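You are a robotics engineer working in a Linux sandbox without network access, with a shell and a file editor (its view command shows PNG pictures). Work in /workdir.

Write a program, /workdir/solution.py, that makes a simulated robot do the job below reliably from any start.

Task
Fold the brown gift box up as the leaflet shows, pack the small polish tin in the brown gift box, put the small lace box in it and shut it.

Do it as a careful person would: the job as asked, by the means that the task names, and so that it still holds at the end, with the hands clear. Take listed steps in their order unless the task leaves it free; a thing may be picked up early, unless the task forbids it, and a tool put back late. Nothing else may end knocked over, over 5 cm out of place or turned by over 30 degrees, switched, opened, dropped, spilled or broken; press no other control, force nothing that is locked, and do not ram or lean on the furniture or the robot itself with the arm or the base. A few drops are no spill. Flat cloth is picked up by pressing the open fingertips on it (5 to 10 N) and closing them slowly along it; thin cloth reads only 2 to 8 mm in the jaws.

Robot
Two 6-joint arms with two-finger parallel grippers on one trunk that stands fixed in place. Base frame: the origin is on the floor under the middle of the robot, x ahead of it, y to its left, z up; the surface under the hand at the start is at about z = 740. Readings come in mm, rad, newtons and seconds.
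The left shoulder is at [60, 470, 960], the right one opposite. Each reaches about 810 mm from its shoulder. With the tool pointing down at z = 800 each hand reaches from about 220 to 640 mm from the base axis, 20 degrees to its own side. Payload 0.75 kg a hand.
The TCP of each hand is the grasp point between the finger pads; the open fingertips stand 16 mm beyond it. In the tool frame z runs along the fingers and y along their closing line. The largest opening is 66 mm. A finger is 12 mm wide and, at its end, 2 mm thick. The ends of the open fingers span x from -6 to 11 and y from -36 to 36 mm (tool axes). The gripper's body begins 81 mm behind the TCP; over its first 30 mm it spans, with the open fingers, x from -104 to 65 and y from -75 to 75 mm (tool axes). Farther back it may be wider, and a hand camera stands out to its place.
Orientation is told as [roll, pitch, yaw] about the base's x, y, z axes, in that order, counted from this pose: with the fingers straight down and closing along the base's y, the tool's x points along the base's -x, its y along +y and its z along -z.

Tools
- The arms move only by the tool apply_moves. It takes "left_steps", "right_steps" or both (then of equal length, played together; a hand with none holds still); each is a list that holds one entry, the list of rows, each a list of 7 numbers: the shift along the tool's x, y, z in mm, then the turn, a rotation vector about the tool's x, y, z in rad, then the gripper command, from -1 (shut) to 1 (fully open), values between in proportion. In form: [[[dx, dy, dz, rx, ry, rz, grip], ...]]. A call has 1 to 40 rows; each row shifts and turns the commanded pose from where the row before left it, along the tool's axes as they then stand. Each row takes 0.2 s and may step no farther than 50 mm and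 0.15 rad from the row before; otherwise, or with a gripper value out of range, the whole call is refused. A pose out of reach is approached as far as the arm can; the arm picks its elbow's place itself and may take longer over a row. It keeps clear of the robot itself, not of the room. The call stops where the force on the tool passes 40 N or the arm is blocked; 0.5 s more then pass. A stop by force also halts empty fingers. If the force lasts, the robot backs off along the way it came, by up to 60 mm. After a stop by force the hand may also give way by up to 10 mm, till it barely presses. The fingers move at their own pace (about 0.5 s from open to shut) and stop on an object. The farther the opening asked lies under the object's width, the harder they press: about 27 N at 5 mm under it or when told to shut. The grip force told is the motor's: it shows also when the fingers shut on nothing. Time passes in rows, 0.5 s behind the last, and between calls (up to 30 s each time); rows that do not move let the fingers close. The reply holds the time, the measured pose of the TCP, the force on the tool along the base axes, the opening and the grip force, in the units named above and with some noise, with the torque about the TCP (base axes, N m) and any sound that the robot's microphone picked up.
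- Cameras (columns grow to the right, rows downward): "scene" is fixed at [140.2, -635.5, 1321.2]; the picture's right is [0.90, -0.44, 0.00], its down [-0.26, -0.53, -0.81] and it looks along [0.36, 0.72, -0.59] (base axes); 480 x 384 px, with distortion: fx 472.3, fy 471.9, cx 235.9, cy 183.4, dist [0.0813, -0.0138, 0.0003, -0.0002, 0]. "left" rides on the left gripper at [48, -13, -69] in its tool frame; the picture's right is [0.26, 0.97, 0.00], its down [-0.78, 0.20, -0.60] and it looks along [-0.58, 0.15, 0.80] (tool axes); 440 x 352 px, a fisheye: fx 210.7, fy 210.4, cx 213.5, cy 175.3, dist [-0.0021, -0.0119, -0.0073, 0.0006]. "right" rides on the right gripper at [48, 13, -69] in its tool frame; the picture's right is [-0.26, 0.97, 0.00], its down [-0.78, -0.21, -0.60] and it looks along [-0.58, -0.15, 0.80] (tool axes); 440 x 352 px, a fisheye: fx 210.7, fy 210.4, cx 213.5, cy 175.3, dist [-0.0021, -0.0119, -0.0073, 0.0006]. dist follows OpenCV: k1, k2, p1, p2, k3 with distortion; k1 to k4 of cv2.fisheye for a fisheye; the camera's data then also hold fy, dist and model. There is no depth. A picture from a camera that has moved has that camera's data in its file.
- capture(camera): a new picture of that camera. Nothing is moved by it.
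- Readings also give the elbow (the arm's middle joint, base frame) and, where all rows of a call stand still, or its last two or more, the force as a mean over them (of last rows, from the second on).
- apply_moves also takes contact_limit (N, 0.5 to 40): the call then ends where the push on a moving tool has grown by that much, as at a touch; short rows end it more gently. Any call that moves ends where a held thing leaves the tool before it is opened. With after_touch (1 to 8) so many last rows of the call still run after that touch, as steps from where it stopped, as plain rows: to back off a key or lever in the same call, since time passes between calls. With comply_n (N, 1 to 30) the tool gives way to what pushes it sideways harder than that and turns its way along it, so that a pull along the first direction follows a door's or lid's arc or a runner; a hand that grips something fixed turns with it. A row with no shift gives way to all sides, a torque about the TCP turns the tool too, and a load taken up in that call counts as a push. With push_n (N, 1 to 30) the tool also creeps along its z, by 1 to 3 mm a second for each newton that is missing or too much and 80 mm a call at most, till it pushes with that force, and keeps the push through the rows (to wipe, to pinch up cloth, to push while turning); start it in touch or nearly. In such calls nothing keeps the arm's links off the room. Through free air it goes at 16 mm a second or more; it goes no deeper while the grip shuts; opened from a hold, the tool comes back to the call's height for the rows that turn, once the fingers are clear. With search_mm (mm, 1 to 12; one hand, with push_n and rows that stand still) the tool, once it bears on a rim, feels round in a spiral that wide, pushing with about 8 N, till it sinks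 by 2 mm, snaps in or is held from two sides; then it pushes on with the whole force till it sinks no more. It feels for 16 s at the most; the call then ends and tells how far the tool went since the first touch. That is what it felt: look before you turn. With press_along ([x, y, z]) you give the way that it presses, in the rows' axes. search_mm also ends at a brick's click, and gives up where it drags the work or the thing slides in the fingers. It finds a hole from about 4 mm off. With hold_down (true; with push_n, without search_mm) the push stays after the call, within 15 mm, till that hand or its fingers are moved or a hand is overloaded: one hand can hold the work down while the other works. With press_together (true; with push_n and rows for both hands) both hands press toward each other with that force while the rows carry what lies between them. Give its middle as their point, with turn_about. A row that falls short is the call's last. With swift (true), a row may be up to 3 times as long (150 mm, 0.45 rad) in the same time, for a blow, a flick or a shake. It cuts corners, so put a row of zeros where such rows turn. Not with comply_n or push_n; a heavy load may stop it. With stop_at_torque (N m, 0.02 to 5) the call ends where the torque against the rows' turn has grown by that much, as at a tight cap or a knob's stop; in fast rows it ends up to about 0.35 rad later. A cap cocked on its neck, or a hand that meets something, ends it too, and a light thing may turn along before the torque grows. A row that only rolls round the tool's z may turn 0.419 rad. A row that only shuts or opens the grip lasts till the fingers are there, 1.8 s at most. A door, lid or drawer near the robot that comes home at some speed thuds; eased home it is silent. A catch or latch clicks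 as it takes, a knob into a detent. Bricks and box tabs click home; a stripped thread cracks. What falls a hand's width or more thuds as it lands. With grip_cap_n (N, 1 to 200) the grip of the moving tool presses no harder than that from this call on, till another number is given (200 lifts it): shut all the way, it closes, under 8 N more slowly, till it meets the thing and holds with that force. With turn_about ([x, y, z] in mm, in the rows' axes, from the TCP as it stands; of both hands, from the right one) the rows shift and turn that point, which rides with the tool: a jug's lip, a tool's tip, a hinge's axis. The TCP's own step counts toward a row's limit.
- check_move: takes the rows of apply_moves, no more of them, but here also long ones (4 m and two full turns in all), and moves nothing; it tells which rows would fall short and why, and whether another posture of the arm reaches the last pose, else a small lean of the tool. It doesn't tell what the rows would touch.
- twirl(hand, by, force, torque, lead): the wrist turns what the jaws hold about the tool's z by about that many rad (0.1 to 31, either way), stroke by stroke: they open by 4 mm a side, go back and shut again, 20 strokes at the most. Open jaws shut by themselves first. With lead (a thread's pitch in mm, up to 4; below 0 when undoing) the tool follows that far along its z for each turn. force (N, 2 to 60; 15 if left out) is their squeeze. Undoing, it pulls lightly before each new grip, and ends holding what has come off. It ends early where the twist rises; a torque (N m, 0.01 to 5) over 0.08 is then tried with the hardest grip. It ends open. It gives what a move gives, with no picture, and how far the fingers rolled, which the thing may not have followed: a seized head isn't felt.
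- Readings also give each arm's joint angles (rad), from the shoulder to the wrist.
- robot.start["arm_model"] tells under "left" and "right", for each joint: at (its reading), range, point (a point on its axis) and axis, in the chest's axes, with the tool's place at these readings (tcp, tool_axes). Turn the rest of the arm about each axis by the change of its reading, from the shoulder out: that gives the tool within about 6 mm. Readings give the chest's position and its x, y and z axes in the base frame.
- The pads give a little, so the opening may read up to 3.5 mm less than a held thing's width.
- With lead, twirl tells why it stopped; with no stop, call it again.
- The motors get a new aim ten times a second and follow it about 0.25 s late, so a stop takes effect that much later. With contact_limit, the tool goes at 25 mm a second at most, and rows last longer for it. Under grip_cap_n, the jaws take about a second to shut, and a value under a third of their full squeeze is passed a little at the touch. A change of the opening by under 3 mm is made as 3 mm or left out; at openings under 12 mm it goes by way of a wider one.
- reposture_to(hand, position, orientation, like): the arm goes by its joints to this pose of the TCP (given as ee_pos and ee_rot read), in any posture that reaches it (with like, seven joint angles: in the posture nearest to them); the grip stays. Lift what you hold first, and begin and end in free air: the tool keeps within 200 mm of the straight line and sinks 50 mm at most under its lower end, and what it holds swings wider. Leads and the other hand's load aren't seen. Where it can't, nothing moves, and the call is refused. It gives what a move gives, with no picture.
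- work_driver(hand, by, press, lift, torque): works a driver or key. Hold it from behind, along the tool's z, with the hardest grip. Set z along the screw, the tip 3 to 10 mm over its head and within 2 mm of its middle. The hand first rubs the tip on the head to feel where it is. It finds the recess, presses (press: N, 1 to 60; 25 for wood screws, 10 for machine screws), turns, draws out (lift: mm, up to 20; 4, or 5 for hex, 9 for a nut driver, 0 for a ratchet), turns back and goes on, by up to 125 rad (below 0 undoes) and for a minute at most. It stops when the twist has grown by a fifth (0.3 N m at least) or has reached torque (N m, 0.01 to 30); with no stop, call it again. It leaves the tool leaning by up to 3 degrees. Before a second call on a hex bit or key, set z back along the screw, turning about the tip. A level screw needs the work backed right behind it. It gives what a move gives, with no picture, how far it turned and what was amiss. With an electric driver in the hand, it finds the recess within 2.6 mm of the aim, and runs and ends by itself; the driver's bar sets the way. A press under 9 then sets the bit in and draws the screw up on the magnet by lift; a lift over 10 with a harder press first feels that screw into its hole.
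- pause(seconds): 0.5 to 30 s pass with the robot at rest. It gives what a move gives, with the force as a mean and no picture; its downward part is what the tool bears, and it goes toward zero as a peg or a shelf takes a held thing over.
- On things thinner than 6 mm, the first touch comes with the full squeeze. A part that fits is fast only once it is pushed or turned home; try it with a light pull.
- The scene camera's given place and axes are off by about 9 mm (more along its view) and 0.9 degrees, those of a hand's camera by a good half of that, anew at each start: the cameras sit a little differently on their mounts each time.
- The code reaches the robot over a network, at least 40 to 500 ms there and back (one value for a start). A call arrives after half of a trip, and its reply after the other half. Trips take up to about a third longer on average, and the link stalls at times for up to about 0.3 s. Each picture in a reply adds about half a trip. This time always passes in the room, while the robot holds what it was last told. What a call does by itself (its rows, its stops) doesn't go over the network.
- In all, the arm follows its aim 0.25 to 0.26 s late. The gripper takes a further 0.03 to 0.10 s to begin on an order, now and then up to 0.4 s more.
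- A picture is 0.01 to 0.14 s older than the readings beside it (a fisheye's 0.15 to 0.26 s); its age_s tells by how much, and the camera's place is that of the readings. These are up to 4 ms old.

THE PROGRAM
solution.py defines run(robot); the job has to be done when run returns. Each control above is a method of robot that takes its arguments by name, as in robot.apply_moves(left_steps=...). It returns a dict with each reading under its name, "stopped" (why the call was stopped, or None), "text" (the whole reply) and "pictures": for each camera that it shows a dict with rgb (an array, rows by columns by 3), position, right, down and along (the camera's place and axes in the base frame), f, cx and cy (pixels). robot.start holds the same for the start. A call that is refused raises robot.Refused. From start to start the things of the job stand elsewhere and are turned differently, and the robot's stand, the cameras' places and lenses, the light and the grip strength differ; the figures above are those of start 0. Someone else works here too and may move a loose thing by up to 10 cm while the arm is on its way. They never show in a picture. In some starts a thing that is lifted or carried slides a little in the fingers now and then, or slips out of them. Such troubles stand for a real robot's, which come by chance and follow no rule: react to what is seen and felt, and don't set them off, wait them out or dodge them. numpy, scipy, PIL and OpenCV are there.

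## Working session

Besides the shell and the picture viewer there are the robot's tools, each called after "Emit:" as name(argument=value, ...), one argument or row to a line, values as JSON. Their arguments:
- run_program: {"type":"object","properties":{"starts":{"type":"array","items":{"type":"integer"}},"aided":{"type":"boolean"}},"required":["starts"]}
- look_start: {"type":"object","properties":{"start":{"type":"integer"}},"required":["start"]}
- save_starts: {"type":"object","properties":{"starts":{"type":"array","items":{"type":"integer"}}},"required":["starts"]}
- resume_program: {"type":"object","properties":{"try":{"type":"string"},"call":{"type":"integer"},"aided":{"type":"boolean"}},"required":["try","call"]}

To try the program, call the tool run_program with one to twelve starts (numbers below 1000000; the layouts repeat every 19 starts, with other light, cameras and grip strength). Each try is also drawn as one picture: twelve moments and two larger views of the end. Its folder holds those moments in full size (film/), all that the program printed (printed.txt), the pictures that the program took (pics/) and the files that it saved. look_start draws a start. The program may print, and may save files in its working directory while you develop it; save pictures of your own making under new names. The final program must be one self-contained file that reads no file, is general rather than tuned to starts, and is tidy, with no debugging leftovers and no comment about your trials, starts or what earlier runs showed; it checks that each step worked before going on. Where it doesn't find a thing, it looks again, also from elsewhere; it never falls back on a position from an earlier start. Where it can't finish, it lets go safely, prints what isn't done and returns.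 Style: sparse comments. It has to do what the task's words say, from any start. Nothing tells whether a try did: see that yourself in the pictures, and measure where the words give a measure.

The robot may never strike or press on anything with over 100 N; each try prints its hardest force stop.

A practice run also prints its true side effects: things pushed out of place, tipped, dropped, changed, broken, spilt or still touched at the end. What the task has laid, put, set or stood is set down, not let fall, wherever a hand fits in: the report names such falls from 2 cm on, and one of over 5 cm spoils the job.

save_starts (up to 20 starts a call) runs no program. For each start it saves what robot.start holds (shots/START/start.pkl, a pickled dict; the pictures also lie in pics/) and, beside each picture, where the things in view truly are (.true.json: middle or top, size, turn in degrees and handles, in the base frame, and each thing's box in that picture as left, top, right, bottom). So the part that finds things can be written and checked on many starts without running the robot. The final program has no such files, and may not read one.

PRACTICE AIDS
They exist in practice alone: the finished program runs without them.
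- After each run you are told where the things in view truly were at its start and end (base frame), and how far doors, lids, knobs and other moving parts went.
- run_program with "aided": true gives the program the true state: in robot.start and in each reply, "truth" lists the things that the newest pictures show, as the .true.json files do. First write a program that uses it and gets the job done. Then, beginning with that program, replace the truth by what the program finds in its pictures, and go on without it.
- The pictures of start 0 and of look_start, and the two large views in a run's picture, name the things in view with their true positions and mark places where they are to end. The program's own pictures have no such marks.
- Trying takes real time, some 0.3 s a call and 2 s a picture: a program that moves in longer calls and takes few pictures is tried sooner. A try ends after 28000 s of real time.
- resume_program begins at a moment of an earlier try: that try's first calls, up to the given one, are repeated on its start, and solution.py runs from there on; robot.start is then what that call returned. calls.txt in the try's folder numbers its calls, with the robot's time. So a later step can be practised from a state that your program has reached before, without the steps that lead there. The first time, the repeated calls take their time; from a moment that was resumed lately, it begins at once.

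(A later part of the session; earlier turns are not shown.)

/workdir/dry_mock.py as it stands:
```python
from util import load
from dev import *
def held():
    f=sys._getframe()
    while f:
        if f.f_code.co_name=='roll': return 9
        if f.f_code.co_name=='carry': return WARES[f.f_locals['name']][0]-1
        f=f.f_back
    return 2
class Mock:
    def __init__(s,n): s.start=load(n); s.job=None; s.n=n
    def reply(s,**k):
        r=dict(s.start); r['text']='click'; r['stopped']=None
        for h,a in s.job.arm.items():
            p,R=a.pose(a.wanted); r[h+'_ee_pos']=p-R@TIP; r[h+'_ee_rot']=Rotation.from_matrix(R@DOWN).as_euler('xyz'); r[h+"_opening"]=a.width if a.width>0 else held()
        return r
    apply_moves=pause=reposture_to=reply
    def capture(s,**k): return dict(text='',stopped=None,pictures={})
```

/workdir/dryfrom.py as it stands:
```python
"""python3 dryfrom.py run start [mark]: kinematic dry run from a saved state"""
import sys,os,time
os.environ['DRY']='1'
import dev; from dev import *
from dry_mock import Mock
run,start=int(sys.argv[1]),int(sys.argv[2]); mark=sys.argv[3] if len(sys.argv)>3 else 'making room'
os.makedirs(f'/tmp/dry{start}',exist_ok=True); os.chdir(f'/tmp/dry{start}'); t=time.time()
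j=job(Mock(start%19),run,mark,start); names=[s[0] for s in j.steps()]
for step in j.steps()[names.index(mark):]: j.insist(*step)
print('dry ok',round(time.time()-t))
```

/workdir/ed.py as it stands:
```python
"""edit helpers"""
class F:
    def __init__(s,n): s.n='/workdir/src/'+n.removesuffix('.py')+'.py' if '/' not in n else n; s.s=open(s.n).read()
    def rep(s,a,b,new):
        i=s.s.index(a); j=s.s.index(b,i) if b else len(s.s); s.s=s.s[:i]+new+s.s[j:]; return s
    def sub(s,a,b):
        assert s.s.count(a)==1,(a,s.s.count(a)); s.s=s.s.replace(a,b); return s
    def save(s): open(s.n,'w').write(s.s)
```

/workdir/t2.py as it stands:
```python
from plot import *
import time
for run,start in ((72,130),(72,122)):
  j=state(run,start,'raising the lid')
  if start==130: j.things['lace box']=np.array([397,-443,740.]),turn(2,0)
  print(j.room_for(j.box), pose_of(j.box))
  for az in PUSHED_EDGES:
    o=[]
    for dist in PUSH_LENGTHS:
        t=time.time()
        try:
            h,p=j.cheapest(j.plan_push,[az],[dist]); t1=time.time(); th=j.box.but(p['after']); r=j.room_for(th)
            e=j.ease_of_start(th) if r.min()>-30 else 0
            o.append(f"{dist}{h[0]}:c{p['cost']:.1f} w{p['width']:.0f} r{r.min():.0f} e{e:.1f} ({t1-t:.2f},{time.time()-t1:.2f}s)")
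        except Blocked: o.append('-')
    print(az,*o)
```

View /workdir/v/a.png

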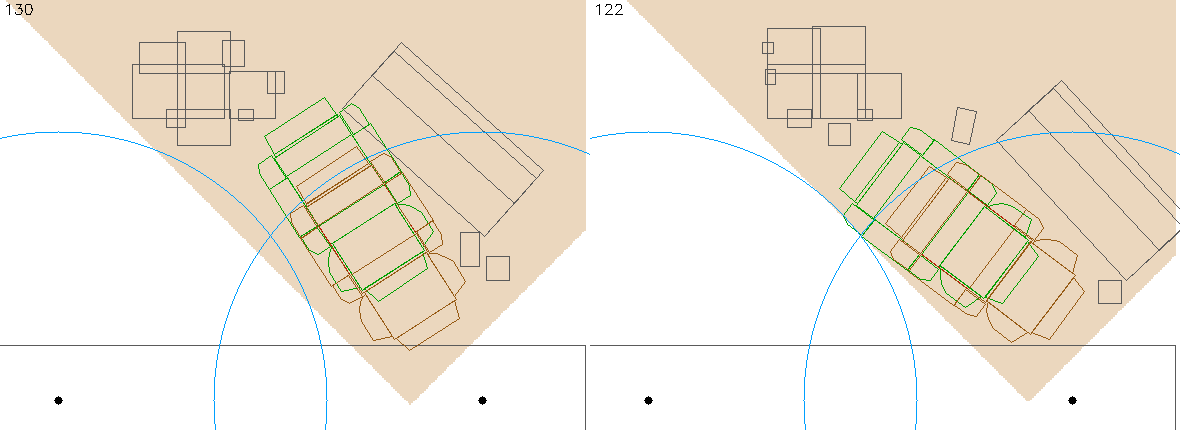

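```bash
cd /workdir; sed -n 1,330p src/d_see.py
```

```text
SPACING = 5.


def edge_samples():
    """Points along each panel's outline: panel, place, direction, and the crease they lie on, if any."""
    rows = []
    for k, (name, (_, at, axes, line)) in enumerate(PANELS.items()):
        for a, b in zip(line, np.roll(line, -1, 0)):
            length = norm(b - a)
            if length < 9:
                continue
            along = (b - a) / length
            out = np.cross(along, UP) * np.sign(np.cross(along, UP) @ (a - line.mean(0)))
            hinges = [i for i, (child, (parent, at, axes, _)) in enumerate(PANELS.items()) if parent and name in (child, parent)
                      and max(abs((a - at) @ axes[:, 1]), abs((b - at) @ axes[:, 1])) < .5]
            for t in np.linspace(3, length - 3, max(2, int(length / SPACING))):
                rows.append((k, a + along * t, along, out, hinges[0] if hinges else 0))
    return [np.array(column) for column in zip(*rows)]


OWNER, SPOT, ALONG, OUTWARD, HINGE = edge_samples()
FACES = [(line[:, :2], np.cross(np.roll(line, -1, 0) - line, UP)[:, :2]) for *_, line in PANELS.values()]
FACES = [(n, (n * a).sum(1)) for a, n in ((a, n / norm(n, axis=1)[:, None] * np.sign((n * (a - a.mean(0))).sum(1))[:, None]) for a, n in FACES)]


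def stacked(box):
    return [np.array(column) for column in zip(*box.frames().values())]


def seen_edges(box, eye):
    """The panels' edges that show from this place: panel, point and direction in the flat blank's frame."""
    Rs, ts = stacked(box)
    eyes = np.einsum('kji,kj->ki', Rs, eye - ts)
    side = np.sign(eyes[OWNER, 2])
    bend = np.tan(rad(np.clip([0] + [box[k] for k in CREASES], -100, 100)) / 2)[HINGE]
    face = SPOT + CARD / 2 * side[:, None] * (UP - OUTWARD * bend[:, None])
    sight = eyes[OWNER] - SPOT
    sight /= norm(sight, axis=1)[:, None]
    cut = (HINGE == 0) & ((sight * OUTWARD).sum(1) > .45)
    keep = (HINGE == 0) | (abs(bend) > .25)
    index = np.r_[np.flatnonzero(keep), np.flatnonzero(cut)]
    spots = np.r_[face[keep], (SPOT - CARD / 2 * side[:, None] * UP)[cut]]
    world = np.einsum('nij,nj->ni', Rs[OWNER[index]], spots) + ts[OWNER[index]]
    shows = world[:, 2] > TABLE + 1
    for k, (normals, limits) in enumerate(FACES):
        local = (world - ts[k]) @ Rs[k]
        ray = eyes[k] - local
        share = (np.sign(eyes[k, 2]) * CARD * .3 - local[:, 2]) / np.where(abs(ray[:, 2]) < 1e-6, 1e-6, ray[:, 2])
        hit = (local + share[:, None] * ray)[:, :2]
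        shows &= ~((share > 0) & (share < 1) & (hit @ normals.T < limits + .3).all(1) & (OWNER[index] != k))
    return OWNER[index][shows], spots[shows], ALONG[index][shows]


def blur(image, sigma):
    return cv2.GaussianBlur(image, (0, 0), sigma)


def sample(image, u):
    """An image's values at complex pixel places, nought outside."""
    flat = u.reshape(-1, u.shape[-1])
    values = cv2.remap(image, flat.real.astype(np.float32), flat.imag.astype(np.float32), cv2.INTER_LINEAR)
    return values.reshape(u.shape + image.shape[2:])


class View:
    """A picture and where it was taken from. Pixel places are complex numbers."""

    def __init__(self, picture):
        self.picture, self.rgb = picture, blur(np.asarray(picture['rgb'], np.float32), .6)
        u, _, vt = np.linalg.svd(np.column_stack([picture[k] for k in ('right', 'down', 'along')]))
        self.R, self.p = u @ vt, np.array(picture['position'], float)
        red, green, blue = np.moveaxis(self.rgb, -1, 0)
        dark = cv2.morphologyEx(np.uint8((abs(red - blue) < 22 + 18 * (blue > red)) & (green < 100)), cv2.MORPH_OPEN, np.ones((4, 4)))
        labels = cv2.connectedComponents(dark)[1]
        self.robot = cv2.dilate(dark * np.isin(labels, np.r_[labels[0], labels[-1], labels[:, 0], labels[:, -1]]), np.ones((5, 5))) > 0
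        self.clear = np.float32(cv2.dilate(dark, np.ones((7, 7))) == 0)
        log = np.log(self.rgb + 30)
        self.light, self.hue = log @ np.float32([.3, .5, .2]), blur(log @ np.float32([-1, 2, -1]), .9)
        self.yellow = log[..., 1] - log[..., 2]
        tensor = sum((cv2.Scharr(c, -1, 1, 0) + 1j * cv2.Scharr(c, -1, 0, 1)) ** 2 for c in (self.light / 32, self.hue / 14))
        size = np.sqrt(abs(tensor))
        tensor *= self.clear * 2 / (size + blur(size, 2.5) + .02) ** 2
        self.edges = {0: np.dstack([tensor.real, tensor.imag]).astype(np.float32)}

    def project(self, points, pose=None):
        c, d = self.picture, self.picture['dist']
        R, p = pose or (self.R, self.p)
        x, y, z = np.moveaxis(np.float32((points - p) @ R) if np.size(points) > 3e4 else (points - p) @ R, -1, 0)
        r = np.sqrt(x * x + y * y) + 1e-9
        if c['model'] == 'fisheye':
            t, last = np.minimum(np.arctan2(r, z), 1.5), d[2] + d[3]
        else:
            t, last = np.minimum(r / np.maximum(z, 1e-3), 1.4), d[4]
        scale = t * (1 + t * t * (float(d[0]) + t * t * (float(d[1]) + t * t * float(last)))) / r
        return c['cx'] + c['f'] * x * scale + 1j * (c['cy'] + c['fy'] * y * scale)

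    def response(self, u, along, sigma):
        """How much of an edge that runs this way there is at these pixels: about 1 at the most."""
        if sigma not in self.edges:
            self.edges[sigma] = (blur(self.edges[0], sigma) - blur(self.edges[0], 3 * sigma)) * np.hypot(1, sigma) * 1.7
        across = -(along / (abs(along) + 1e-9)) ** 2
        values = sample(self.edges[sigma], u)
        return values[..., 0] * across.real + values[..., 1] * across.imag

    def support(self, points, steps, sigma, shifts=None):
        """The length in pixels of these edges that the picture bears out, less a share of all that it could."""
        u = self.project(points)
        along = self.project(points + steps) - u
        if shifts is not None:
            u = self.project(points + shifts[:, None])
        return (self.response(u, along, sigma) - .1 * sample(self.clear, u)) @ np.minimum(abs(along), 6)

    def match(self, points, steps, reach):
        """For each edge point its normal, the nearest edge in the picture along that, and a weight."""
        u = self.project(points)
        along = self.project(points + steps) - u
        normal, s = 1j * along / (abs(along) + 1e-9), np.arange(-reach - .5, reach + .6, .5)
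        profile = self.response(u[:, None] + normal[:, None] * s, along[:, None], 0)
        a, b, c = profile[:, :-2], profile[:, 1:-1], profile[:, 2:]
        merit = np.where((b >= a) & (b > c), b, 0) * np.exp(-.7 * (s[1:-1] / reach) ** 2)
        i, k = np.arange(len(u)), merit.argmax(1)
        offset = s[k + 1] + .25 * (a - c)[i, k] / np.minimum((a - 2 * b + c)[i, k], -1e-6)
        weight = np.clip(merit[i, k] * 2 - .2, 0, 1) * np.minimum(abs(along) / 4, 1)
        return normal, u + normal * np.where(weight > 0, offset, 0), weight


def solve(errors, x, prior, spread, weight, scale, rounds=3):
    """Robust least squares on pixel errors, with each unknown drawn toward its prior."""
    for _ in range(rounds):
        e = errors(x)
        J = np.stack([(errors(x + step) - e) * 100 for step in np.diag(np.minimum(spread, 5) / 100)], 1)
        J *= spread / np.minimum(spread, 5)
        w = weight / (1 + (e / scale) ** 2) ** 1.5 / (scale + 1) ** 2
        x = x - spread * np.linalg.solve(J.T @ (J * w[:, None]) + np.eye(len(x)), J.T @ (w * e) + (x - prior) / spread)
    return x


def placed(box, edges):
    owner, spots, along = edges
    Rs, ts = stacked(box)
    return np.einsum('nij,nj->ni', Rs[owner], spots) + ts[owner], np.einsum('nij,nj->ni', Rs[owner], along) * SPACING


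def outline(box, view):
    return placed(box, seen_edges(box, view.p))


def support(views, box, sigma):
    return sum(view.support(*outline(box, view), sigma) for view in views)


def slide(views, box, reach, swing, step):
    """The places on the table, within reach and swing of the box's own, that the pictures bear out best."""
    shifts = grid(*[np.arange(-reach, reach + 1, step)] * 2, [0])
    turns = np.arange(-swing, swing + .1, step * .4)
    centre, scores = box.at([0, 0, 0]), 0
    for view in views:
        points, steps = [a[::int(step / 2)] for a in outline(box, view)]
        scores += np.array([view.support((points - centre) @ S.T + centre, steps @ S.T, step * .4, shifts)
                            for S in turn(2, rad(turns))]) if len(points) else np.zeros((len(turns), len(shifts)))
    found = []
    for _ in range(4):
        i, k = np.unravel_index(scores.argmax(), scores.shape)
        found.append(box.but({'x': box['x'] + shifts[k, 0], 'y': box['y'] + shifts[k, 1], 'yaw': box['yaw'] + turns[i]}))
        scores[np.ix_(abs(turns - turns[i]) < step * 1.3, norm(shifts - shifts[k], axis=1) < step * 3)] = -np.inf
    return found


def refine(views, box, prior, spread, reaches=(5, 3, 2)):
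    keys = list(spread)
    for reach in reaches:
        edges = [seen_edges(box, view.p) for view in views]
        matches = [view.match(*placed(box, e), reach) for view, e in zip(views, edges)]
        normal, target, weight = map(np.concatenate, zip(*matches))

        def errors(x):
            Rs, ts = stacked(box.but(dict(zip(keys, x))))
            u = [view.project(np.einsum('nij,nj->ni', Rs[owner], spots) + ts[owner]) for view, (owner, spots, _) in zip(views, edges)]
            return ((np.concatenate(u) - target) / normal).real

        x = solve(errors, *(np.array([b[k] for k in keys], float) for b in (box, prior, spread)), weight, reach * .35, 2)
        box = box.but(dict(zip(keys, x)))
    return box


def agreement(views, box):
    """Of the edges that should show: the share that does, and their length in pixels."""
    found = length = 1e-3
    for view in views:
        points, steps = outline(box, view)
        u = view.project(points)
        share = np.minimum(abs(view.project(points + steps) - u), 6) * sample(view.clear, u)
        _, target, weight = view.match(points, steps, 2)
        found, length = found + share @ ((weight > .1) & (abs(target - u) < 1.5)), length + share.sum()
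    return found / length, length


def track(views, prior, loose, reach=24, swing=8):
    """The box as the pictures show it; loose gives the range of each angle that may have changed much."""
    spread = {'x': 50, 'y': 50, 'yaw': 20, 'z': .2, 'rock': .2, 'roll': .2, **{k: 3 for k in CREASES}, **{k: 30 for k in loose}}

    def merit(box, sigma=1):
        return support(views, box, sigma) - sum(min(abs(box[k] - prior[k]) * .7, 20) for k in loose)

    def best_of(boxes, reaches):
        return max((refine(views, box, prior, spread, reaches) for box in boxes), key=merit)

    box = best_of(slide(views, prior, reach, swing, 4 if reach < 40 else 8), (4, 2) if reach < 40 else (7, 4, 2))
    for _ in range(3):
        before = merit(box)
        for name, (low, high) in loose.items():
            angles = np.arange(low, high + 1, 3 if name in CREASES else 1)
            scores = np.r_[-np.inf, [merit(box.but({name: a}), 1.5) for a in angles], -np.inf]
            peaks = [i for i in np.argsort(-scores[1:-1]) if scores[i + 1] >= max(scores[i], scores[i + 2])]
            box = max(box, best_of([box.but({name: angles[i]}) for i in peaks[:3]], (3, 2)), key=merit)
        box = max(box, best_of(slide(views, box, 6, 1.6, 2)[:2], (2, 2)), key=merit)
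        if merit(box) < before + 8:
            break
    return refine(views, box, prior, spread, (2,))


def aligned(view, edges, reaches):
    """The camera pose at which the picture fits these edges, with its support."""
    R, p, x = view.R, view.p, np.zeros(6)
    points, steps = edges
    pivot = points.mean(0)

    def pose(x):
        return from_vec(x[3:]) @ R, pivot + from_vec(x[3:]) @ (p - pivot) + x[:3]

    for reach in reaches:
        view.R, view.p = pose(x)
        normal, target, weight = view.match(points, steps, reach)
        x = solve(lambda x: ((view.project(points, pose(x)) - target) / normal).real, x, 0 * x,
                  np.repeat([20, .04], 3), weight, reach * .35)
    view.R, view.p = pose(x)
    score = view.support(points, steps, 1)
    view.R, view.p = R, p
    return score, pose(x)


CELL = 5
MIDDLE = np.array([400, 0, TABLE])
FLOOR_PLAN = grid(range(100, 1000, CELL), range(-750, 750, CELL), [TABLE + CARD]).reshape(180, 300, 3)


def find_blank(view):
    """The flat blank anywhere on the table, or None. The view's pose is made to fit it."""
    u = view.project(FLOOR_PLAN)
    seen = sample(view.clear, u)
    cardlike = sample(np.clip(view.hue, -.12, .12) / .06 + view.yellow / .25 + view.light / .6, u)
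    cardlike -= np.median(cardlike[seen > .5])
    guesses = []
    for yaw in range(0, 360, 6):
        shape = np.zeros((141, 141), np.float32)
        for *_, line in PANELS.values():
            cv2.fillPoly(shape, [np.int32(np.round(line @ turn(2, rad(yaw)).T / CELL + 70))[:, 1::-1]], 1)
        near = blur(shape, 5)
        sums = [[cv2.filter2D(seen * cardlike ** k, -1, kernel / kernel.sum(), borderType=cv2.BORDER_CONSTANT) for k in range(3)]
                for kernel in (shape * (1.3 - near), near * (1 - shape))]
        (inner, spread), (outer, _) = [(b / (a + .02), c / (a + .02) - (b / (a + .02)) ** 2) for a, b, c in sums]
        merit = (inner - outer) / np.sqrt(abs(spread) + .2) * np.sqrt(abs(sums[0][0] * sums[1][0]))
        k = np.unravel_index(merit.argmax(), merit.shape)
        guesses.append((merit[k], Box(*FLOOR_PLAN[k][:2], yaw)))
    results = []
    for _, box in sorted(guesses, key=lambda guess: -guess[0])[:8]:
        results.append((*aligned(view, outline(box, view), (18, 12, 8, 5, 3, 2)), box))
    view.score, (view.R, view.p), box = max(results, key=lambda result: result[0])
    return box if view.score > 70 and agreement([view], box)[0] > .7 else None


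def on_board(flat):
    return np.c_[flat[:, 0], .45 * flat[:, 1] - 96, .89 * flat[:, 1]]


def find_leaflet(views, near, reach=480):
    """Blocks that cover the white board which leans on its stand near this place."""
    rim = np.r_[grid((-210, 210), range(30, 290, 48)), grid(range(-180, 181, 60), (0, 297))]
    outward = np.r_[grid((-1, 1), np.zeros(6)), grid(np.zeros(7), (-1, 1))]
    whites = [np.dstack([blur(view.rgb[..., 2], 1) / np.percentile(view.rgb[..., 2], 99.5), view.clear]) for view in views]
    yaws = np.arange(0, 360, 6)
    for reach, step, margin in ((reach, 24, 18), (30, 5, 7)):
        places = near + grid(*[np.arange(-reach, reach + 1, step)] * 2, [0])
        points = on_board(np.r_[rim - margin * outward, rim + margin * outward])
        scores = np.zeros((len(yaws), len(places)))
        for (i, S), (view, white) in itertools.product(enumerate(turn(2, rad(yaws))), zip(views, whites)):
            inner, outer = np.split(sample(white, view.project(points @ S.T + places[:, None])), 2, 1)
            contrast = np.clip(inner[..., 0] - outer[..., 0], -.1, .25) + np.minimum(inner[..., 0] - .7, 0)
            scores[i] += (contrast * inner[..., 1] * outer[..., 1]).mean(1)
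        i, k = np.unravel_index((scores * np.exp(-norm(places - near, axis=1) / 900)).argmax(), scores.shape)
        near, S, yaws = places[k], turn(2, rad(yaws[i])), yaws[i] + np.arange(-6, 7)
    if scores.max() < .05:
        return []
    return [block((-212, -98, 0), (212, 98, 12), S, near), block((-212, 0, 0), (212, 98, 180), S, near),
            block((-212, 0, 0), (212, 40, 300), S @ turn(0, -rad(27)), near - 98 * S[:, 1])]


def find_rims(views, box, leaflet):
    """The table's near edge and its end, each as outward normal and offset."""
    places = box.at([0, 0, 0]) + grid(*[np.arange(-480, 481, 4)] * 2, [0]).reshape(241, 241, 3)
    slope, count = 0, 1
    for view in views:
        u = view.project(places)
        seen = cv2.erode(sample(view.clear, u), np.ones((3, 3))) * (norm(places - view.p, axis=-1) < 650)
        slope += np.clip(np.gradient(sample(view.yellow - view.hue, u)), -.04, .04) * seen
        count += seen
    slope *= (distance_to(box.blocks(), places) > 8) * (distance_to(leaflet, places) > 30) / count
    normals = turn(2, rad(np.arange(360)))[:, :, 0]
    lines = np.array([np.bincount(np.int32((places - places[120, 120]) @ n / 4 + 200.5).ravel(),
                                  -(slope[0] * n[0] + slope[1] * n[1]).ravel(), 400)[215:300] for n in normals])
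    near = (lines.max(1) * (normals[:, 0] < -.3)).argmax()
    end = max((near + 90) % 360, near - 90, key=lambda i: lines[i].max())
    return [(normals[i], normals[i] @ places[120, 120] + 60 + 4 * lines[i].argmax()) for i in (near, end) if lines[i].max() > .8]


def inside(rims, points):
    return np.min([limit - points @ normal for normal, limit in rims] + [999 + 0 * points[..., 0]], 0)


def onto_table(rims, points, margin):
    for normal, limit in rims:
        points = points - np.maximum(points @ normal - limit + margin, 0)[..., None] * normal
    return points


def find_clutter(views, known, rims):
    """Blocks that cover the other things on the table: the patches that look unlike the bare top around them."""
    top = (inside(rims, FLOOR_PLAN) > 15) & (distance_to(known, FLOOR_PLAN) > 45)
```

```bash
cd /workdir; sed -n 330,650p src/d_see.py
```

```text
    top = (inside(rims, FLOOR_PLAN) > 15) & (distance_to(known, FLOOR_PLAN) > 45)
    contrasts = []
    for view in views:
        u = view.project(FLOOR_PLAN)
        seen = np.dstack([top & (sample(np.float32(~view.robot), u) > .99) & (norm(FLOOR_PLAN - view.p, axis=-1) < 750)] * 3)
        colour = np.log(sample(view.rgb, u) + 30)
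        contrasts.append(np.ma.masked_where(~seen, colour - blur(colour * seen, 9) / (blur(np.float32(seen), 9) + 1e-6)))
    contrast = np.ma.median(np.ma.stack(contrasts), 0).filled(0)
    odd = np.uint8((abs(contrast.mean(-1)) > .25) | (contrast.std(-1) > .1))
    points = FLOOR_PLAN[(cv2.morphologyEx(odd, cv2.MORPH_OPEN, np.ones((3, 3))) > 0) & (norm(FLOOR_PLAN - MIDDLE, axis=-1) < 490)]
    tiles = points[:, :2] // 100 @ (1, 100)
    return [block(points[tiles == k].min(0) - 12, points[tiles == k].max(0) + (12, 12, 62)) for k in np.unique(tiles)]


ROUND = turn(2, rad(np.arange(0, 180, 20)))[:, :, 0]
# Half of each thing's rim, the normals there, and its height.
# Half the outline, its normals, the height, and how unlike the thing a pixel is by its red less its blue.
SHAPES = {'tin': (27 * ROUND, ROUND, 19., (-90, -40, 0, 12, 36, 100), (2, 0, 0, 1.1, 2.2, 3.5)),
          'lace box': (np.r_[grid([37.5], (-14, 0, 14), [0]), grid(range(-30, 31, 12), [21], [0])], np.eye(3)[[0] * 3 + [1] * 6],
                       18., (-60, 0, 30), (-1.7, 0, .67))}


def ringed(view, places):
    """Support for the pale ring that is printed on the tin's lid, and on no jar's."""
    inner, ring, outer = (sample(view.light, view.project(places[:, None] + radius * np.r_[ROUND, -ROUND] + 19 * UP))
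                          for radius in (18.5, 21.7, 25.2))
    return np.tanh(8 * (ring - np.maximum(inner, outer))).mean(1)


def find_thing(views, name, near, reach, blocks, rims, ruled_out=()):
    """The middle of the foot of the tin or the lace box, its axes, and each picture's support for them."""
    rim, outward, height, warmths, values = SHAPES[name]
    rim, outward = np.r_[rim, -rim], np.r_[outward, -outward]
    masks = [np.float32(np.where(view.robot, np.nan, np.interp(view.rgb[..., 0] - view.rgb[..., 2], warmths, values))) for view in views]

    def rate(middle, reach, step, yaws):
        places = middle + grid(*[np.arange(-reach, reach + 1, step)] * 2, [0])
        allowed = np.min([inside(rims, places)] + [norm(places - p, axis=1) - 40 for p in ruled_out], 0)
        places = places[allowed >= min(allowed.max(), -step)]
        scores = np.zeros((len(yaws), len(places), len(views)))
        for k, view in enumerate(views):
            margin = np.clip(norm(view.p - middle) / 55, step + 2, 9)
            for i, S in enumerate(turn(2, rad(yaws))):
                normals = outward @ S.T
                points = places[:, None] + rim @ S.T + ((view.p - places) @ normals.T < 27)[..., None] * height * UP
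                inner, outer = (sample(masks[k], view.project(points + m * normals)) for m in (-margin, margin))
                scores[i, :, k] = np.minimum(*np.split(np.tanh(np.nan_to_num(outer - inner)), 2, 1)).mean(1)
            if name == 'tin' and step == 1:
                scores[0, :, k] = np.maximum(.7 * scores[0, :, k], ringed(view, places))
            scores[:, :, k] *= distance_to(blocks, places + (view.p - places) * np.linspace(.02, .8, 8)[:, None, None]).min(0) > 18
        return places, scores, (np.maximum(scores, 0) ** 3).sum(2) / (1 + norm(places - near, axis=1) / 500)

    yaws = np.arange(0, 1 if name == 'tin' else 180, 20)
    rough, _, promise = rate(near, reach, 7, yaws)
    found = []
    while len(found) < 8 and not any(scores.max() > .8 for *_, scores in found):
        i, k = np.unravel_index(promise.argmax(), promise.shape)
        promise[:, norm(rough - rough[k], axis=1) < 15] = -1
        fine = yaws[i] + np.arange(-15, 16, 1.5) if len(yaws) > 1 else yaws
        places, scores, merit = rate(rough[k], 8, 1, fine)
        i, k = np.unravel_index(merit.argmax(), merit.shape)
        found.append((places[k], turn(2, rad(fine[i])), scores[i, norm(places - places[k], axis=1) < 5].max(0)))
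    return max(found, key=lambda item: item[2].max())


def carried(view, box, to_box):
    """Moves a view along with the box that it was fitted to."""
    S = to_box.axes() @ box.axes().T
    view.R, view.p = S @ view.R, S @ (view.p - box.at([0, 0, 0])) + to_box.at([0, 0, 0])
    return view


class Seer(Mover):
    def __init__(self, robot):
        super().__init__(robot)
        self.box, self.mount, self.errors = None, {}, {h: np.zeros(12) for h in HANDS}
        for hand, arm in self.arm.items():
            view, (p, R) = View(robot.start['pictures'][hand]), arm.pose(arm.q)
            self.mount[hand] = R.T @ view.R, R.T @ (view.p - p)

    def camera(self, hand, q, errors):
        """A hand camera's true pose; errors are the joints' offsets and the mount's shift and turn."""
        p, R = self.arm[hand].pose(q + errors[:6])
        return R @ from_vec(errors[9:]) @ self.mount[hand][0], p + R @ (self.mount[hand][1] + errors[6:9])

    def view(self, camera, picture=None):
        view = View(picture or self.robot.capture(camera=camera)['pictures'][camera])
        view.camera = camera
        if camera in HANDS:
            R = view.R @ self.mount[camera][0].T
            view.q = self.arm[camera].solve(view.p - R @ self.mount[camera][1], R)[0]
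            view.R, view.p = self.camera(camera, view.q, self.errors[camera])
        return view

    def survey(self):
        """Finds the blank and the leaflet roughly, if need be from other places high above the table."""
        views = [self.view(*item) for item in self.robot.start['pictures'].items()]
        for hand, arm in self.arm.items():
            self.anchor(hand)
        for heading in (30, 0, 60, -30, None):
            found = [(view, box) for view in views for box in [find_blank(view)] if box]
            if found and max(view.score for view, _ in found) > 110 or heading is None:
                break
            for hand, side in zip(HANDS, (-1, 1)):
                p = self.arm[hand].shoulder + turn(2, rad(side * heading)) @ [340, 0, 110]
                self.travel(hand, p, aim(side * heading, 10), WIDE, [block((0, -900, 0), (900, 900, 1020))])
            views = [self.view(camera) for camera in ('scene', *HANDS)]
        if not found:
            raise Trouble('the flat box is nowhere to be seen')
        self.box = max(found, key=lambda item: item[0].score)[1]
        self.leaflet = find_leaflet([carried(view, box, self.box) for view, box in found], self.box.at([0, 0, 0]))

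    def vantages(self, hand, count, seed):
        """Poses as unlike each other as may be, from which the hand's camera sees the blank."""
        arm, target = self.arm[hand], self.box.at([0, 50, 0])
        heading = deg(np.arctan2(*(target - arm.shoulder)[1::-1]))
        c = np.random.default_rng(seed).uniform((-40, -15, -35, -100, 230), (40, 40, 35, 100, 360), (3000, 5))
        Rs = aim(heading + c[:, 0], *c[:, 1:4].T)
        Rm, pm = self.mount[hand]
        sight = Rs @ Rm @ unit([0, -.3, 1])
        ps = target - sight * c[:, 4:] - Rs @ pm
        q, spare = arm.solve(ps, Rs)[:2]
        room = clearance(arm.balls(ps, Rs, WIDE), self.fixtures(), self.balls_of(OTHER[hand]), 0)
        good = np.flatnonzero((spare > 25) & (room > 60) & (ps[:, 2] > TABLE + 120) & (sight[:, 2] < -.66) & (abs(q[:, 3]) < 1.1))
        if len(good) < count:
            raise Trouble(f'the {hand} hand cannot get a look at the box')
        q = q[good] * (4, 2, 2, 1.5, 1.5, .6)
        chosen = [norm(q - q.mean(0), axis=1).argmax()]
        while len(chosen) < count:
            chosen.append(norm(q[:, None] - q[chosen], axis=2).min(1).argmax())
        return [(ps[good[i]], Rs[good[i]]) for i in sorted(chosen, key=lambda i: q[i, 5])]

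    def calibrate(self, seed):
        """Learns both arms' joint offsets and camera mounts from pictures of the flat blank."""
        views, below = [], [block((0, -900, 0), (900, 900, TABLE + 90))]
        for hand in HANDS:
            for p, R in self.vantages(hand, 8, seed):
                try:
                    self.travel(hand, p, R, WIDE, below, rest=2)
                except Trouble as why:
                    self.note('VANTAGE', why)  # dev
                    self.anchor(hand)
                    continue
                view = self.view(hand)
                box = find_blank(view)
                if box:
                    views.append(carried(view, box, self.box))
            self.stand_by(hand, below)
        views = self.adjust(views)
        self.home(*HANDS)
        return views

    def adjust(self, views):
        keys = ['x', 'y', 'yaw', *CREASES]
        spread = np.r_[50, 50, 10, [.7] * len(CREASES), np.tile([.01, .01, .01, .035, .035, .06] + [5] * 3 + [.008] * 3, 2)]
        x = prior = np.r_[[self.box[k] for k in keys], np.zeros(24)]
        for scales in ((30, 10, 3, 1), (1, .6)):
            edges = [seen_edges(self.box, view.p) for view in views]
            normal, target, weight = map(np.concatenate, zip(*[view.match(*placed(self.box, e), 2) for view, e in zip(views, edges)]))

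            def errors(x):
                self.box, self.errors = self.box.but(dict(zip(keys, x))), dict(zip(HANDS, np.split(x[len(keys):], 2)))
                (Rs, ts), u = stacked(self.box), []
                for view, (owner, spots, _) in zip(views, edges):
                    view.R, view.p = self.camera(view.camera, view.q, self.errors[view.camera])
                    u.append(view.project(np.einsum('nij,nj->ni', Rs[owner], spots) + ts[owner]))
                return ((np.concatenate(u) - target) / normal).real

            for scale in scales:
                x = solve(errors, x, prior, spread, weight * .3, scale)
            errors(x)
        for hand in HANDS:
            self.arm[hand].offset = self.errors[hand][:6]
        return [view for view in views if agreement([view], self.box)[0] > .7]

    def get_bearings(self):
        """Calibrates the arms and finds the blank, the leaflet, the table's edges and the things to pack."""
        self.survey()
        for seed in range(3):
            views = self.calibrate(seed)
            self.note('calibrated', len(views), *[(deg(e[:6]), e[6:9]) for e in self.errors.values()])  # dev
            if min(sum(view.camera == h for view in views) for h in HANDS) >= 6:
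                break
            self.look()
        else:
            raise Trouble('the pictures of the flat box do not agree')
        self.margin = 13
        self.leaflet = find_leaflet(views, self.leaflet[0][1] * [1, 1, 0] + TABLE * UP, 72) if self.leaflet else \
            find_leaflet(views, self.box.at([0, 0, 0]))
        self.rims = find_rims(views, self.box, self.leaflet)
        self.locate('lace box', self.box.at([0, 0, 0]), views)
        self.locate('tin', self.things['lace box'][0], views)
        self.clutter = find_clutter(views, self.box.blocks() + self.fixtures(), self.rims)
        self.note('scene', self.leaflet and self.leaflet[0][1], [round(float(r[1])) for r in self.rims], len(self.clutter))  # dev

    def peer(self, target, distance, unlike=()):
        """A picture from above a place, by the hand that gets there best and from a new side."""
        def plan(hand):
            heading = deg(np.arctan2(*(target - self.arm[hand].shoulder)[1::-1]))
            c = grid((0, 25, -25), range(-20, 41, 10), (0, 20, -20), (0, 40, 90))
            Rs, (Rm, pm) = aim(heading + c[:, 0], c[:, 1], c[:, 2]), self.mount[hand]
            sight = Rs @ Rm @ unit([0, -.4, 1])
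            ps = target - sight * (distance + c[:, 3:]) - Rs @ pm
            liking = abs(c[:, 0]) / 25 + 12 * (1 + sight[:, 2]) + c[:, 3] / 40 + sum(3 * (sight @ other > .95) for other in unlike)
            i, cost = self.choose(hand, ps[:, None], Rs, WIDE, liking, self.box.blocks(), self.balls_of(OTHER[hand]))
            return dict(p=ps[i], R=Rs[i], cost=cost + norm(ps[i] - self.arm[hand].shoulder) / 200)

        hand, best = self.cheapest(plan)
        self.travel(hand, best['p'], best['R'], WIDE, self.box.blocks(), rest=2)
        return self.view(hand)

    @staticmethod
    def cheapest(planner, *options):
        """The hand whose plan costs less, and that plan."""
        plans = []
        for hand, *choice in itertools.product(HANDS, *options):
            with contextlib.suppress(Blocked):
                plans.append((hand, planner(hand, *choice)))
        if not plans:
            raise Blocked('neither hand gets there')
        return min(plans, key=lambda item: item[1]['cost'])

    def locate(self, name, near, views=()):
        """Looks over the table, nearest places first, till one picture is beyond doubt or two from different sides agree."""
        views, checked = list(views), []
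        targets = sorted(grid((330, 480), range(-630, 451, 180), [TABLE]), key=lambda p: norm(p - near))
        targets = [p for p in [near, *targets] if inside(self.rims, p) > -60]
        while len(checked) < 12:
            place, S, scores = near, None, np.zeros(1)
            if views:
                ruled_out = [p for p in checked if sum(norm(p - other) < 30 for other in checked) > 1]
                place, S, scores = find_thing(views, name, near, 420, self.leaflet + self.box.blocks(['base']), self.rims, ruled_out)
                self.note('locate', name, place, np.sort(scores)[-3:].round(2).tolist())  # dev
            sights = [unit(place - view.p) for view, score in zip(views, scores) if score > .5]
            plain = any(score > .8 and norm(place - view.p) < 400 for view, score in zip(views, scores))
            if plain or np.sum(scores > .72) > 1 and any(a @ b < .97 for a in sights for b in sights):
                self.things[name] = self.grounded(place), S
                return
            with contextlib.suppress(Blocked):
                if scores.max() > (.55 if targets else .3):
                    checked.append(place)
                    views.append(self.peer(place, 240, sights))
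                elif targets:
                    near = targets.pop(0)
                    views.append(self.peer(near, 290))
                else:
                    break
        raise Trouble(f'the {name} is nowhere to be seen')

    def grounded(self, places):
        local = (places - self.box.at([0, 0, 0])) @ self.box.axes()
        return places * [1, 1, 0] + (TABLE + CARD * (abs(local[..., :2]) < (86, 66)).all(-1))[..., None] * UP

    def home(self, *hands, aside=0):
        """The hands go to where their cameras see the box; one that is hemmed in waits for the other."""
        centre, queue = self.box.at([0, 30, 0]), list(hands)
        for turns, hand in enumerate(queue):
            span = (centre - self.arm[hand].shoulder) * [1, 1, 0]
            c = grid(np.array([0, 12, -12, 24, -24]) + aside * np.sign(span[1]), (22, 32), (0, 40, 80, 130), (0, 50))
            Rs = aim(deg(np.arctan2(span[1], span[0])) + c[:, 0], c[:, 1])
            ps = centre + Rs[:, :, 1] @ turn(2, rad(90)).T * (170 + c[:, 2:3]) + (220 + c[:, 3:]) * UP
            liking = abs(c[:, 0] - c[0, 0]) / 12 + (c[:, 1] - 22) / 8 + c[:, 2] / 30 + c[:, 3] / 40
            try:
                i, _ = self.choose(hand, ps[:, None], Rs, WIDE, liking, self.box.blocks(), self.balls_of(OTHER[hand]))
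                self.travel(hand, ps[i], Rs[i], WIDE, self.box.blocks(), rest=1)
            except Blocked:
                if turns or len(hands) < 2:
                    raise
                queue.append(hand)

    def fit(self, views, guesses, loose, *wide):
        box = max((track(views, guess, loose, *wide) for guess in guesses),
                  key=lambda box: support(views, box, 1) - sum(min(abs(box[k] - self.box[k]) * .7, 10) for k in loose))
        self.note('fit', len(views), wide, '%.2f %d' % agreement(views, box), support(views, box, 1).round(), box=box)  # dev
        return box, agreement(views, box)[0]

    def look(self, loose=None, others=()):
        """Finds the box again. In doubt, the hands look from other sides too, and the search is widened."""
        loose, guesses = loose or {}, [self.box, *others]
        views = [self.view(h) for h in HANDS]
        box, share = self.fit(views, guesses, loose)
        if share < .62:
            box, share = max((box, share), self.fit(views, guesses, loose, 120, 36), key=lambda item: item[1])
        if share < .62 or any(abs(box[k] - self.box[k]) > 14 for k in loose if 'ear' not in k or self.box[k] > 45):
            self.box = box if share > .62 else self.box
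            for hand in HANDS:
                with contextlib.suppress(Blocked):
                    self.home(hand, aside=-50)
                    views.append(self.view(hand))
                    self.home(hand)
            box, share = self.fit(views, [box, *guesses], loose)
            if share < .58:
                box, share = self.fit(views, [box, *guesses], {**{k: (box[k] - 40, box[k] + 40) for k in CREASES}, **loose}, 160, 60)
        if share < .5:
            raise Trouble('the box is not to be made out')
        self.box = box

    def glance(self, *hands, loose=None):
        """Finds the box from where the hands are, where it should be or else farther off."""
        views = [self.view(hand) for hand in hands]
        box, share = self.fit(views, [self.box], loose or {})
        if share < .55:
            box, share = max((box, share), self.fit(views, [self.box], loose or {}, 120, 36), key=lambda item: item[1])
        if share < .5:
            raise Trouble('the box is not where it was')
        self.box = box

    def likeliest(self, hand, boxes):
        view = self.view(hand)
        scores = [support([view], box, 3) for box in boxes]
        self.note('scores', round(max(scores)), box=boxes[np.argmax(scores)])  # dev
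        return boxes[np.argmax(scores)]

    def drift(self, hand, point, loose=None):
        """How far a point of the box has just been dragged, as far as this hand's camera can tell."""
        box, share = self.fit([self.view(hand)], [self.box], loose or {})
        moved = box.at(point) - self.box.at(point)
        if share < .6 or norm(moved) > 20:
            return 0 * UP
        self.box = box
        return moved
```

View /workdir/runs/072_start130/film.png

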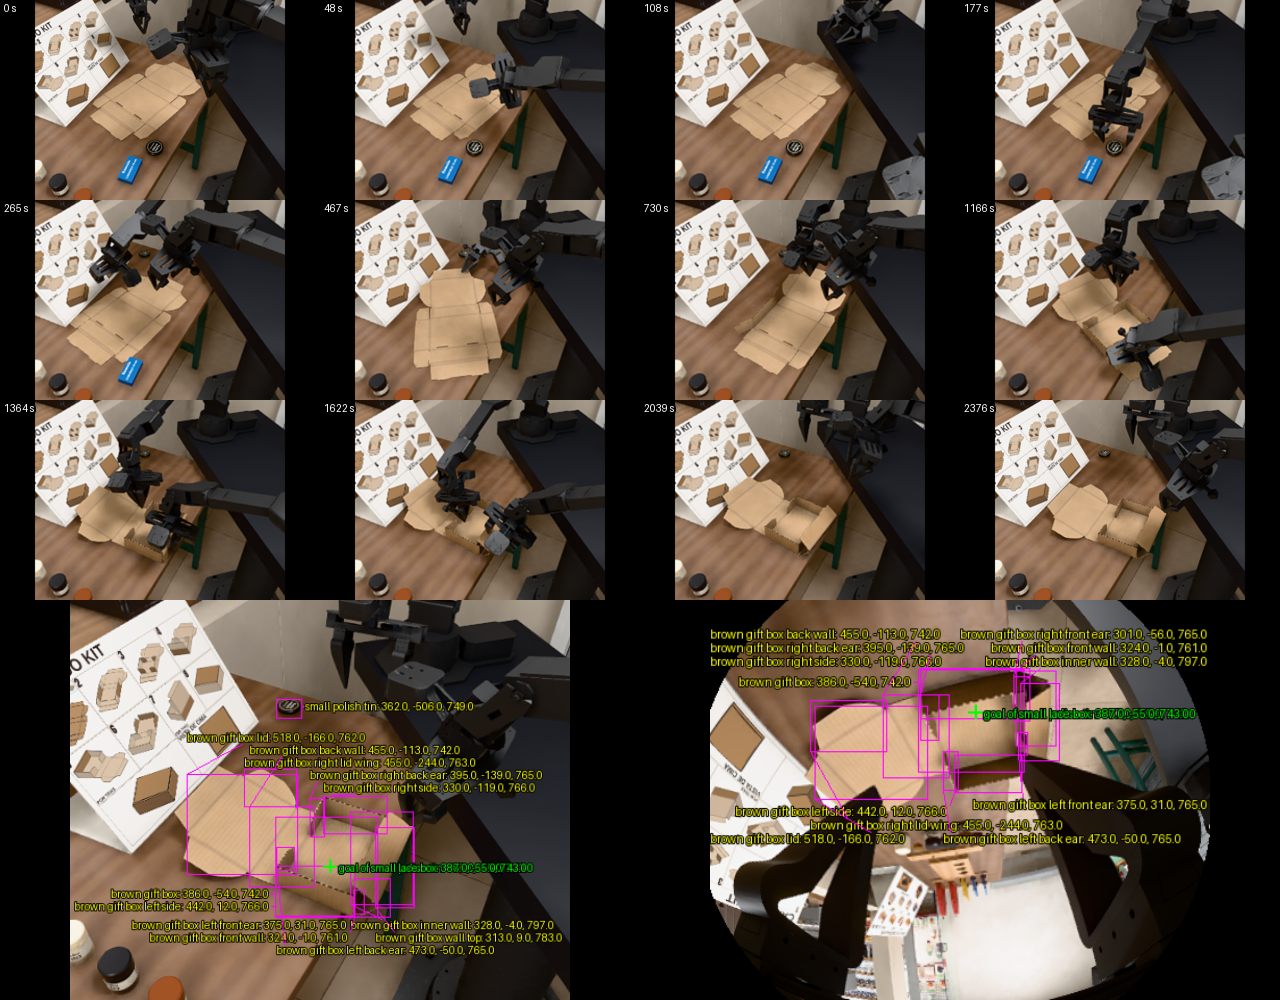

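```bash
cd /workdir; python3 - <<'E'
from ed import F
f=F('e_fold'); f.sub("180: (134, 49), 270: (0, 277)}","180: (134, 49), 260: (40, 277), 270: (0, 277), 280: (-40, 277)}")
f.sub("liking = abs(c[:, 1]) / 30 + (WIDE - c[:, 3]) / 60","liking = np.where(azimuth % 90 * c[:, 3], np.inf, abs(c[:, 1]) / 30 + (WIDE - c[:, 3]) / 60)"); f.save()
E
OMP_NUM_THREADS=1 python3 t2.py | grep -v '^\(0\|90\|180\) '
```

```text
[ -8.9 152.5 178.6] [ 440.9 -214.7  122.9]
260 - - - - - - -
270 25r:c4.1 w0 r3 e39.4 (0.01,0.01s) 50r:c4.1 w0 r-3 e39.0 (0.01,0.02s) 75r:c4.1 w0 r-10 e38.8 (0.01,0.03s) 100r:c4.1 w0 r-14 e12.4 (0.01,0.23s) 130r:c4.1 w0 r-19 e6.5 (0.01,0.27s) 160r:c4.1 w0 r-20 e5.5 (0.01,0.32s) 200r:c4.1 w0 r-32 e0.0 (0.01,0.00s)
280 25r:c3.5 w0 r7 e39.2 (0.01,0.01s) 50r:c3.5 w0 r5 e38.6 (0.01,0.02s) 75r:c3.5 w0 r3 e38.1 (0.01,0.03s) 100r:c3.5 w0 r1 e13.0 (0.01,0.21s) 130r:c3.5 w0 r-2 e5.5 (0.01,0.31s) 160r:c3.5 w0 r-3 e4.5 (0.01,0.39s) 200r:c3.5 w0 r-33 e0.0 (0.01,0.00s)
[  9.  103.9 169.6] [ 416.9 -238.   142.9]
260 25r:c4.9 w0 r27 e40.1 (0.00,0.08s) 50r:c4.9 w0 r17 e10.3 (0.00,0.20s) 75r:c4.9 w0 r9 e8.2 (0.00,0.20s) 100r:c4.9 w0 r4 e7.1 (0.00,0.21s) 130r:c4.9 w0 r-0 e6.2 (0.00,0.24s) 160r:c4.9 w0 r-8 e5.3 (0.00,0.27s) 200r:c4.9 w0 r-33 e0.0 (0.00,0.00s)
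270 25r:c3.3 w0 r24 e40.0 (0.01,0.08s) 50r:c3.3 w0 r24 e9.3 (0.01,0.16s) 75r:c3.3 w0 r22 e8.0 (0.01,0.20s) 100r:c3.3 w0 r20 e6.8 (0.01,0.25s) 130r:c3.3 w0 r20 e5.8 (0.01,0.29s) 160r:c3.3 w0 r4 e4.9 (0.01,0.32s) 200r:c3.3 w0 r-21 e3.7 (0.01,0.40s)
280 25r:c2.7 w0 r20 e39.8 (0.01,0.09s) 50r:c2.7 w0 r32 e9.5 (0.01,0.16s) 75r:c2.7 w0 r35 e7.9 (0.01,0.24s) 100r:c2.7 w0 r38 e6.8 (0.01,0.28s) 130r:c2.7 w0 r40 e5.8 (0.01,0.32s) 160r:c2.7 w0 r13 e4.8 (0.01,0.37s) 200r:c2.7 w0 r-18 e3.7 (0.01,0.48s)
```

```bash
cd /workdir; (OMP_NUM_THREADS=1 timeout 1500 python3 -u dryfrom.py 72 130 > /tmp/d130.txt 2>&1 &); (OMP_NUM_THREADS=1 timeout 1500 python3 -u dryfrom.py 72 122 > /tmp/d122.txt 2>&1 &); sleep 400; cat /tmp/d130.txt; echo; cat /tmp/d122.txt
```

```text
== making room call 38 t=0 cpu=1
38 tin right 3.1 [-200.  230.  120.   -8.] Le[ 0  0 -4] | 
52 lace box right 16.8 [-140.  280.  150.   40.] | 
== raising the lid call 66 t=0 cpu=4
66 ease 39.9 | 
66 push right [ 558. -105.] 7.0 | 
74 ease 4.5 | 
74 do lift_lid right 2.8 | 
== making room for the sides call 86 t=0 cpu=18
== folding up the left side call 86 t=0 cpu=18
86 search 1 [434. -29. 135.] 3.3 | 
86 shift right [434. -29. 135.] 2.3 | 
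93 do crease right 1.9 | 
94 TIGHT left -2 79
== folding up the right side call 115 t=0 cpu=21
115 do crease left 1.6 | 
== making room for the ears call 137 t=0 cpu=32
== folding in the right front ear call 137 t=0 cpu=32
137 do fold_ear left 1.2 | 
== folding in the left back ear call 150 t=0 cpu=35
150 do fold_ear right 1.1 | 
== folding in the left front ear call 163 t=0 cpu=36
163 search 32 [444. -19. 215.] 5.3 | 
163 shift right [444. -19. 215.] 0.4 | 
171 do fold_ear left 1.9 | 
== folding in the right back ear call 184 t=0 cpu=37
184 search 5 [439. -24. 195.] 4.1 | 
184 shift right [439. -24. 195.] 0.0 | 
191 do fold_ear right 0.9 | 
== folding up the front wall call 204 t=0 cpu=41
204 do crease left 1.3 | 
== rolling the inner wall over call 223 t=0 cpu=46

== making room call 40 t=0 cpu=0
40 tin right 9.3 [-100.  320.  150.   24.] | 
54 lace box right 18.5 [-200. -170.  270.   32.] | 
== raising the lid call 66 t=0 cpu=3
66 ease 41.0 | 
66 push right [490. -96.] 7.0 | 
74 ease 4.8 | 
74 do lift_lid right 3.6 | 
== making room for the sides call 86 t=0 cpu=64
86 lace box right 10.4 [-130.  370.  270.   32.] | 
== folding up the left side call 99 t=0 cpu=65
99 search 1 [463. -68. 135.] 4.6 | 
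99 shift right [463. -68. 135.] 1.8 | 
106 do crease right 2.4 | 
== folding up the right side call 128 t=0 cpu=67
128 do crease left 1.6 | 
== making room for the ears call 150 t=0 cpu=75
== folding in the right front ear call 150 t=0 cpu=75
150 do fold_ear left 2.0 | 
== folding in the left back ear call 163 t=0 cpu=77
163 do fold_ear right 1.3 | 
== folding in the left front ear call 176 t=0 cpu=78
176 search 101 [482. -98.  94.] 7.8 | 
176 shift right [482. -98.  94.] 0.3 | 
183 do fold_ear right 2.3 | 
== folding in the right back ear call 196 t=0 cpu=82
196 search 2 [483. -48. 191.] 6.5 | 
196 shift right [483. -48. 191.] 0.8 | 
204 do fold_ear right 0.9 | 
== folding up the front wall call 217 t=0 cpu=83
217 do crease left 1.2 | 
== rolling the inner wall over call 236 t=0 cpu=88
```

```bash
sleep 240; tail -n +33 /tmp/d130.txt; echo; tail -n +33 /tmp/d122.txt
```

```text
236 search 334 [ 420. -111.  244.] 11.0 | 
236 shift right [ 420. -111.  244.] 0.0 | 
243 search 19 None 3.9 | 
243 do roll left 5.4 | 
== folding the right lid wing call 266 t=0 cpu=451
266 search 142 [ 346. -185.  309.] 8.1 | 
266 shift right [ 346. -185.  309.] 0.0 | 
273 do crease right 2.3 | 
== folding the lid flap call 290 t=0 cpu=478
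290 do crease left 2.9 | 
== folding the left lid wing call 306 t=0 cpu=479
306 do crease left 2.8 | 
== raising the back wall call 323 t=0 cpu=482
323 search 73 [ 314. -245.  329.] 7.7 | 
323 shift right [ 314. -245.  329.] 0.0 | 
330 do raise_back right 2.3 | 
== packing the tin call 349 t=0 cpu=488
349 tin right 1.6 [ 37.   3. 180.   0.] | 
== packing the lace box call 362 t=0 cpu=491
362 lace box right 1.5 [-31.   3.  90.   0.] | 
== shutting the box call 374 t=0 cpu=492
374 search 115 [ 395. -136.  338.] 7.9 | 
374 shift right [ 395. -136.  338.] 0.0 | 
381 do shut left 2.2 | 
400 dwelt | 
404 do latch right 0.5 | 
409 pressed | 
dry ok 503
```

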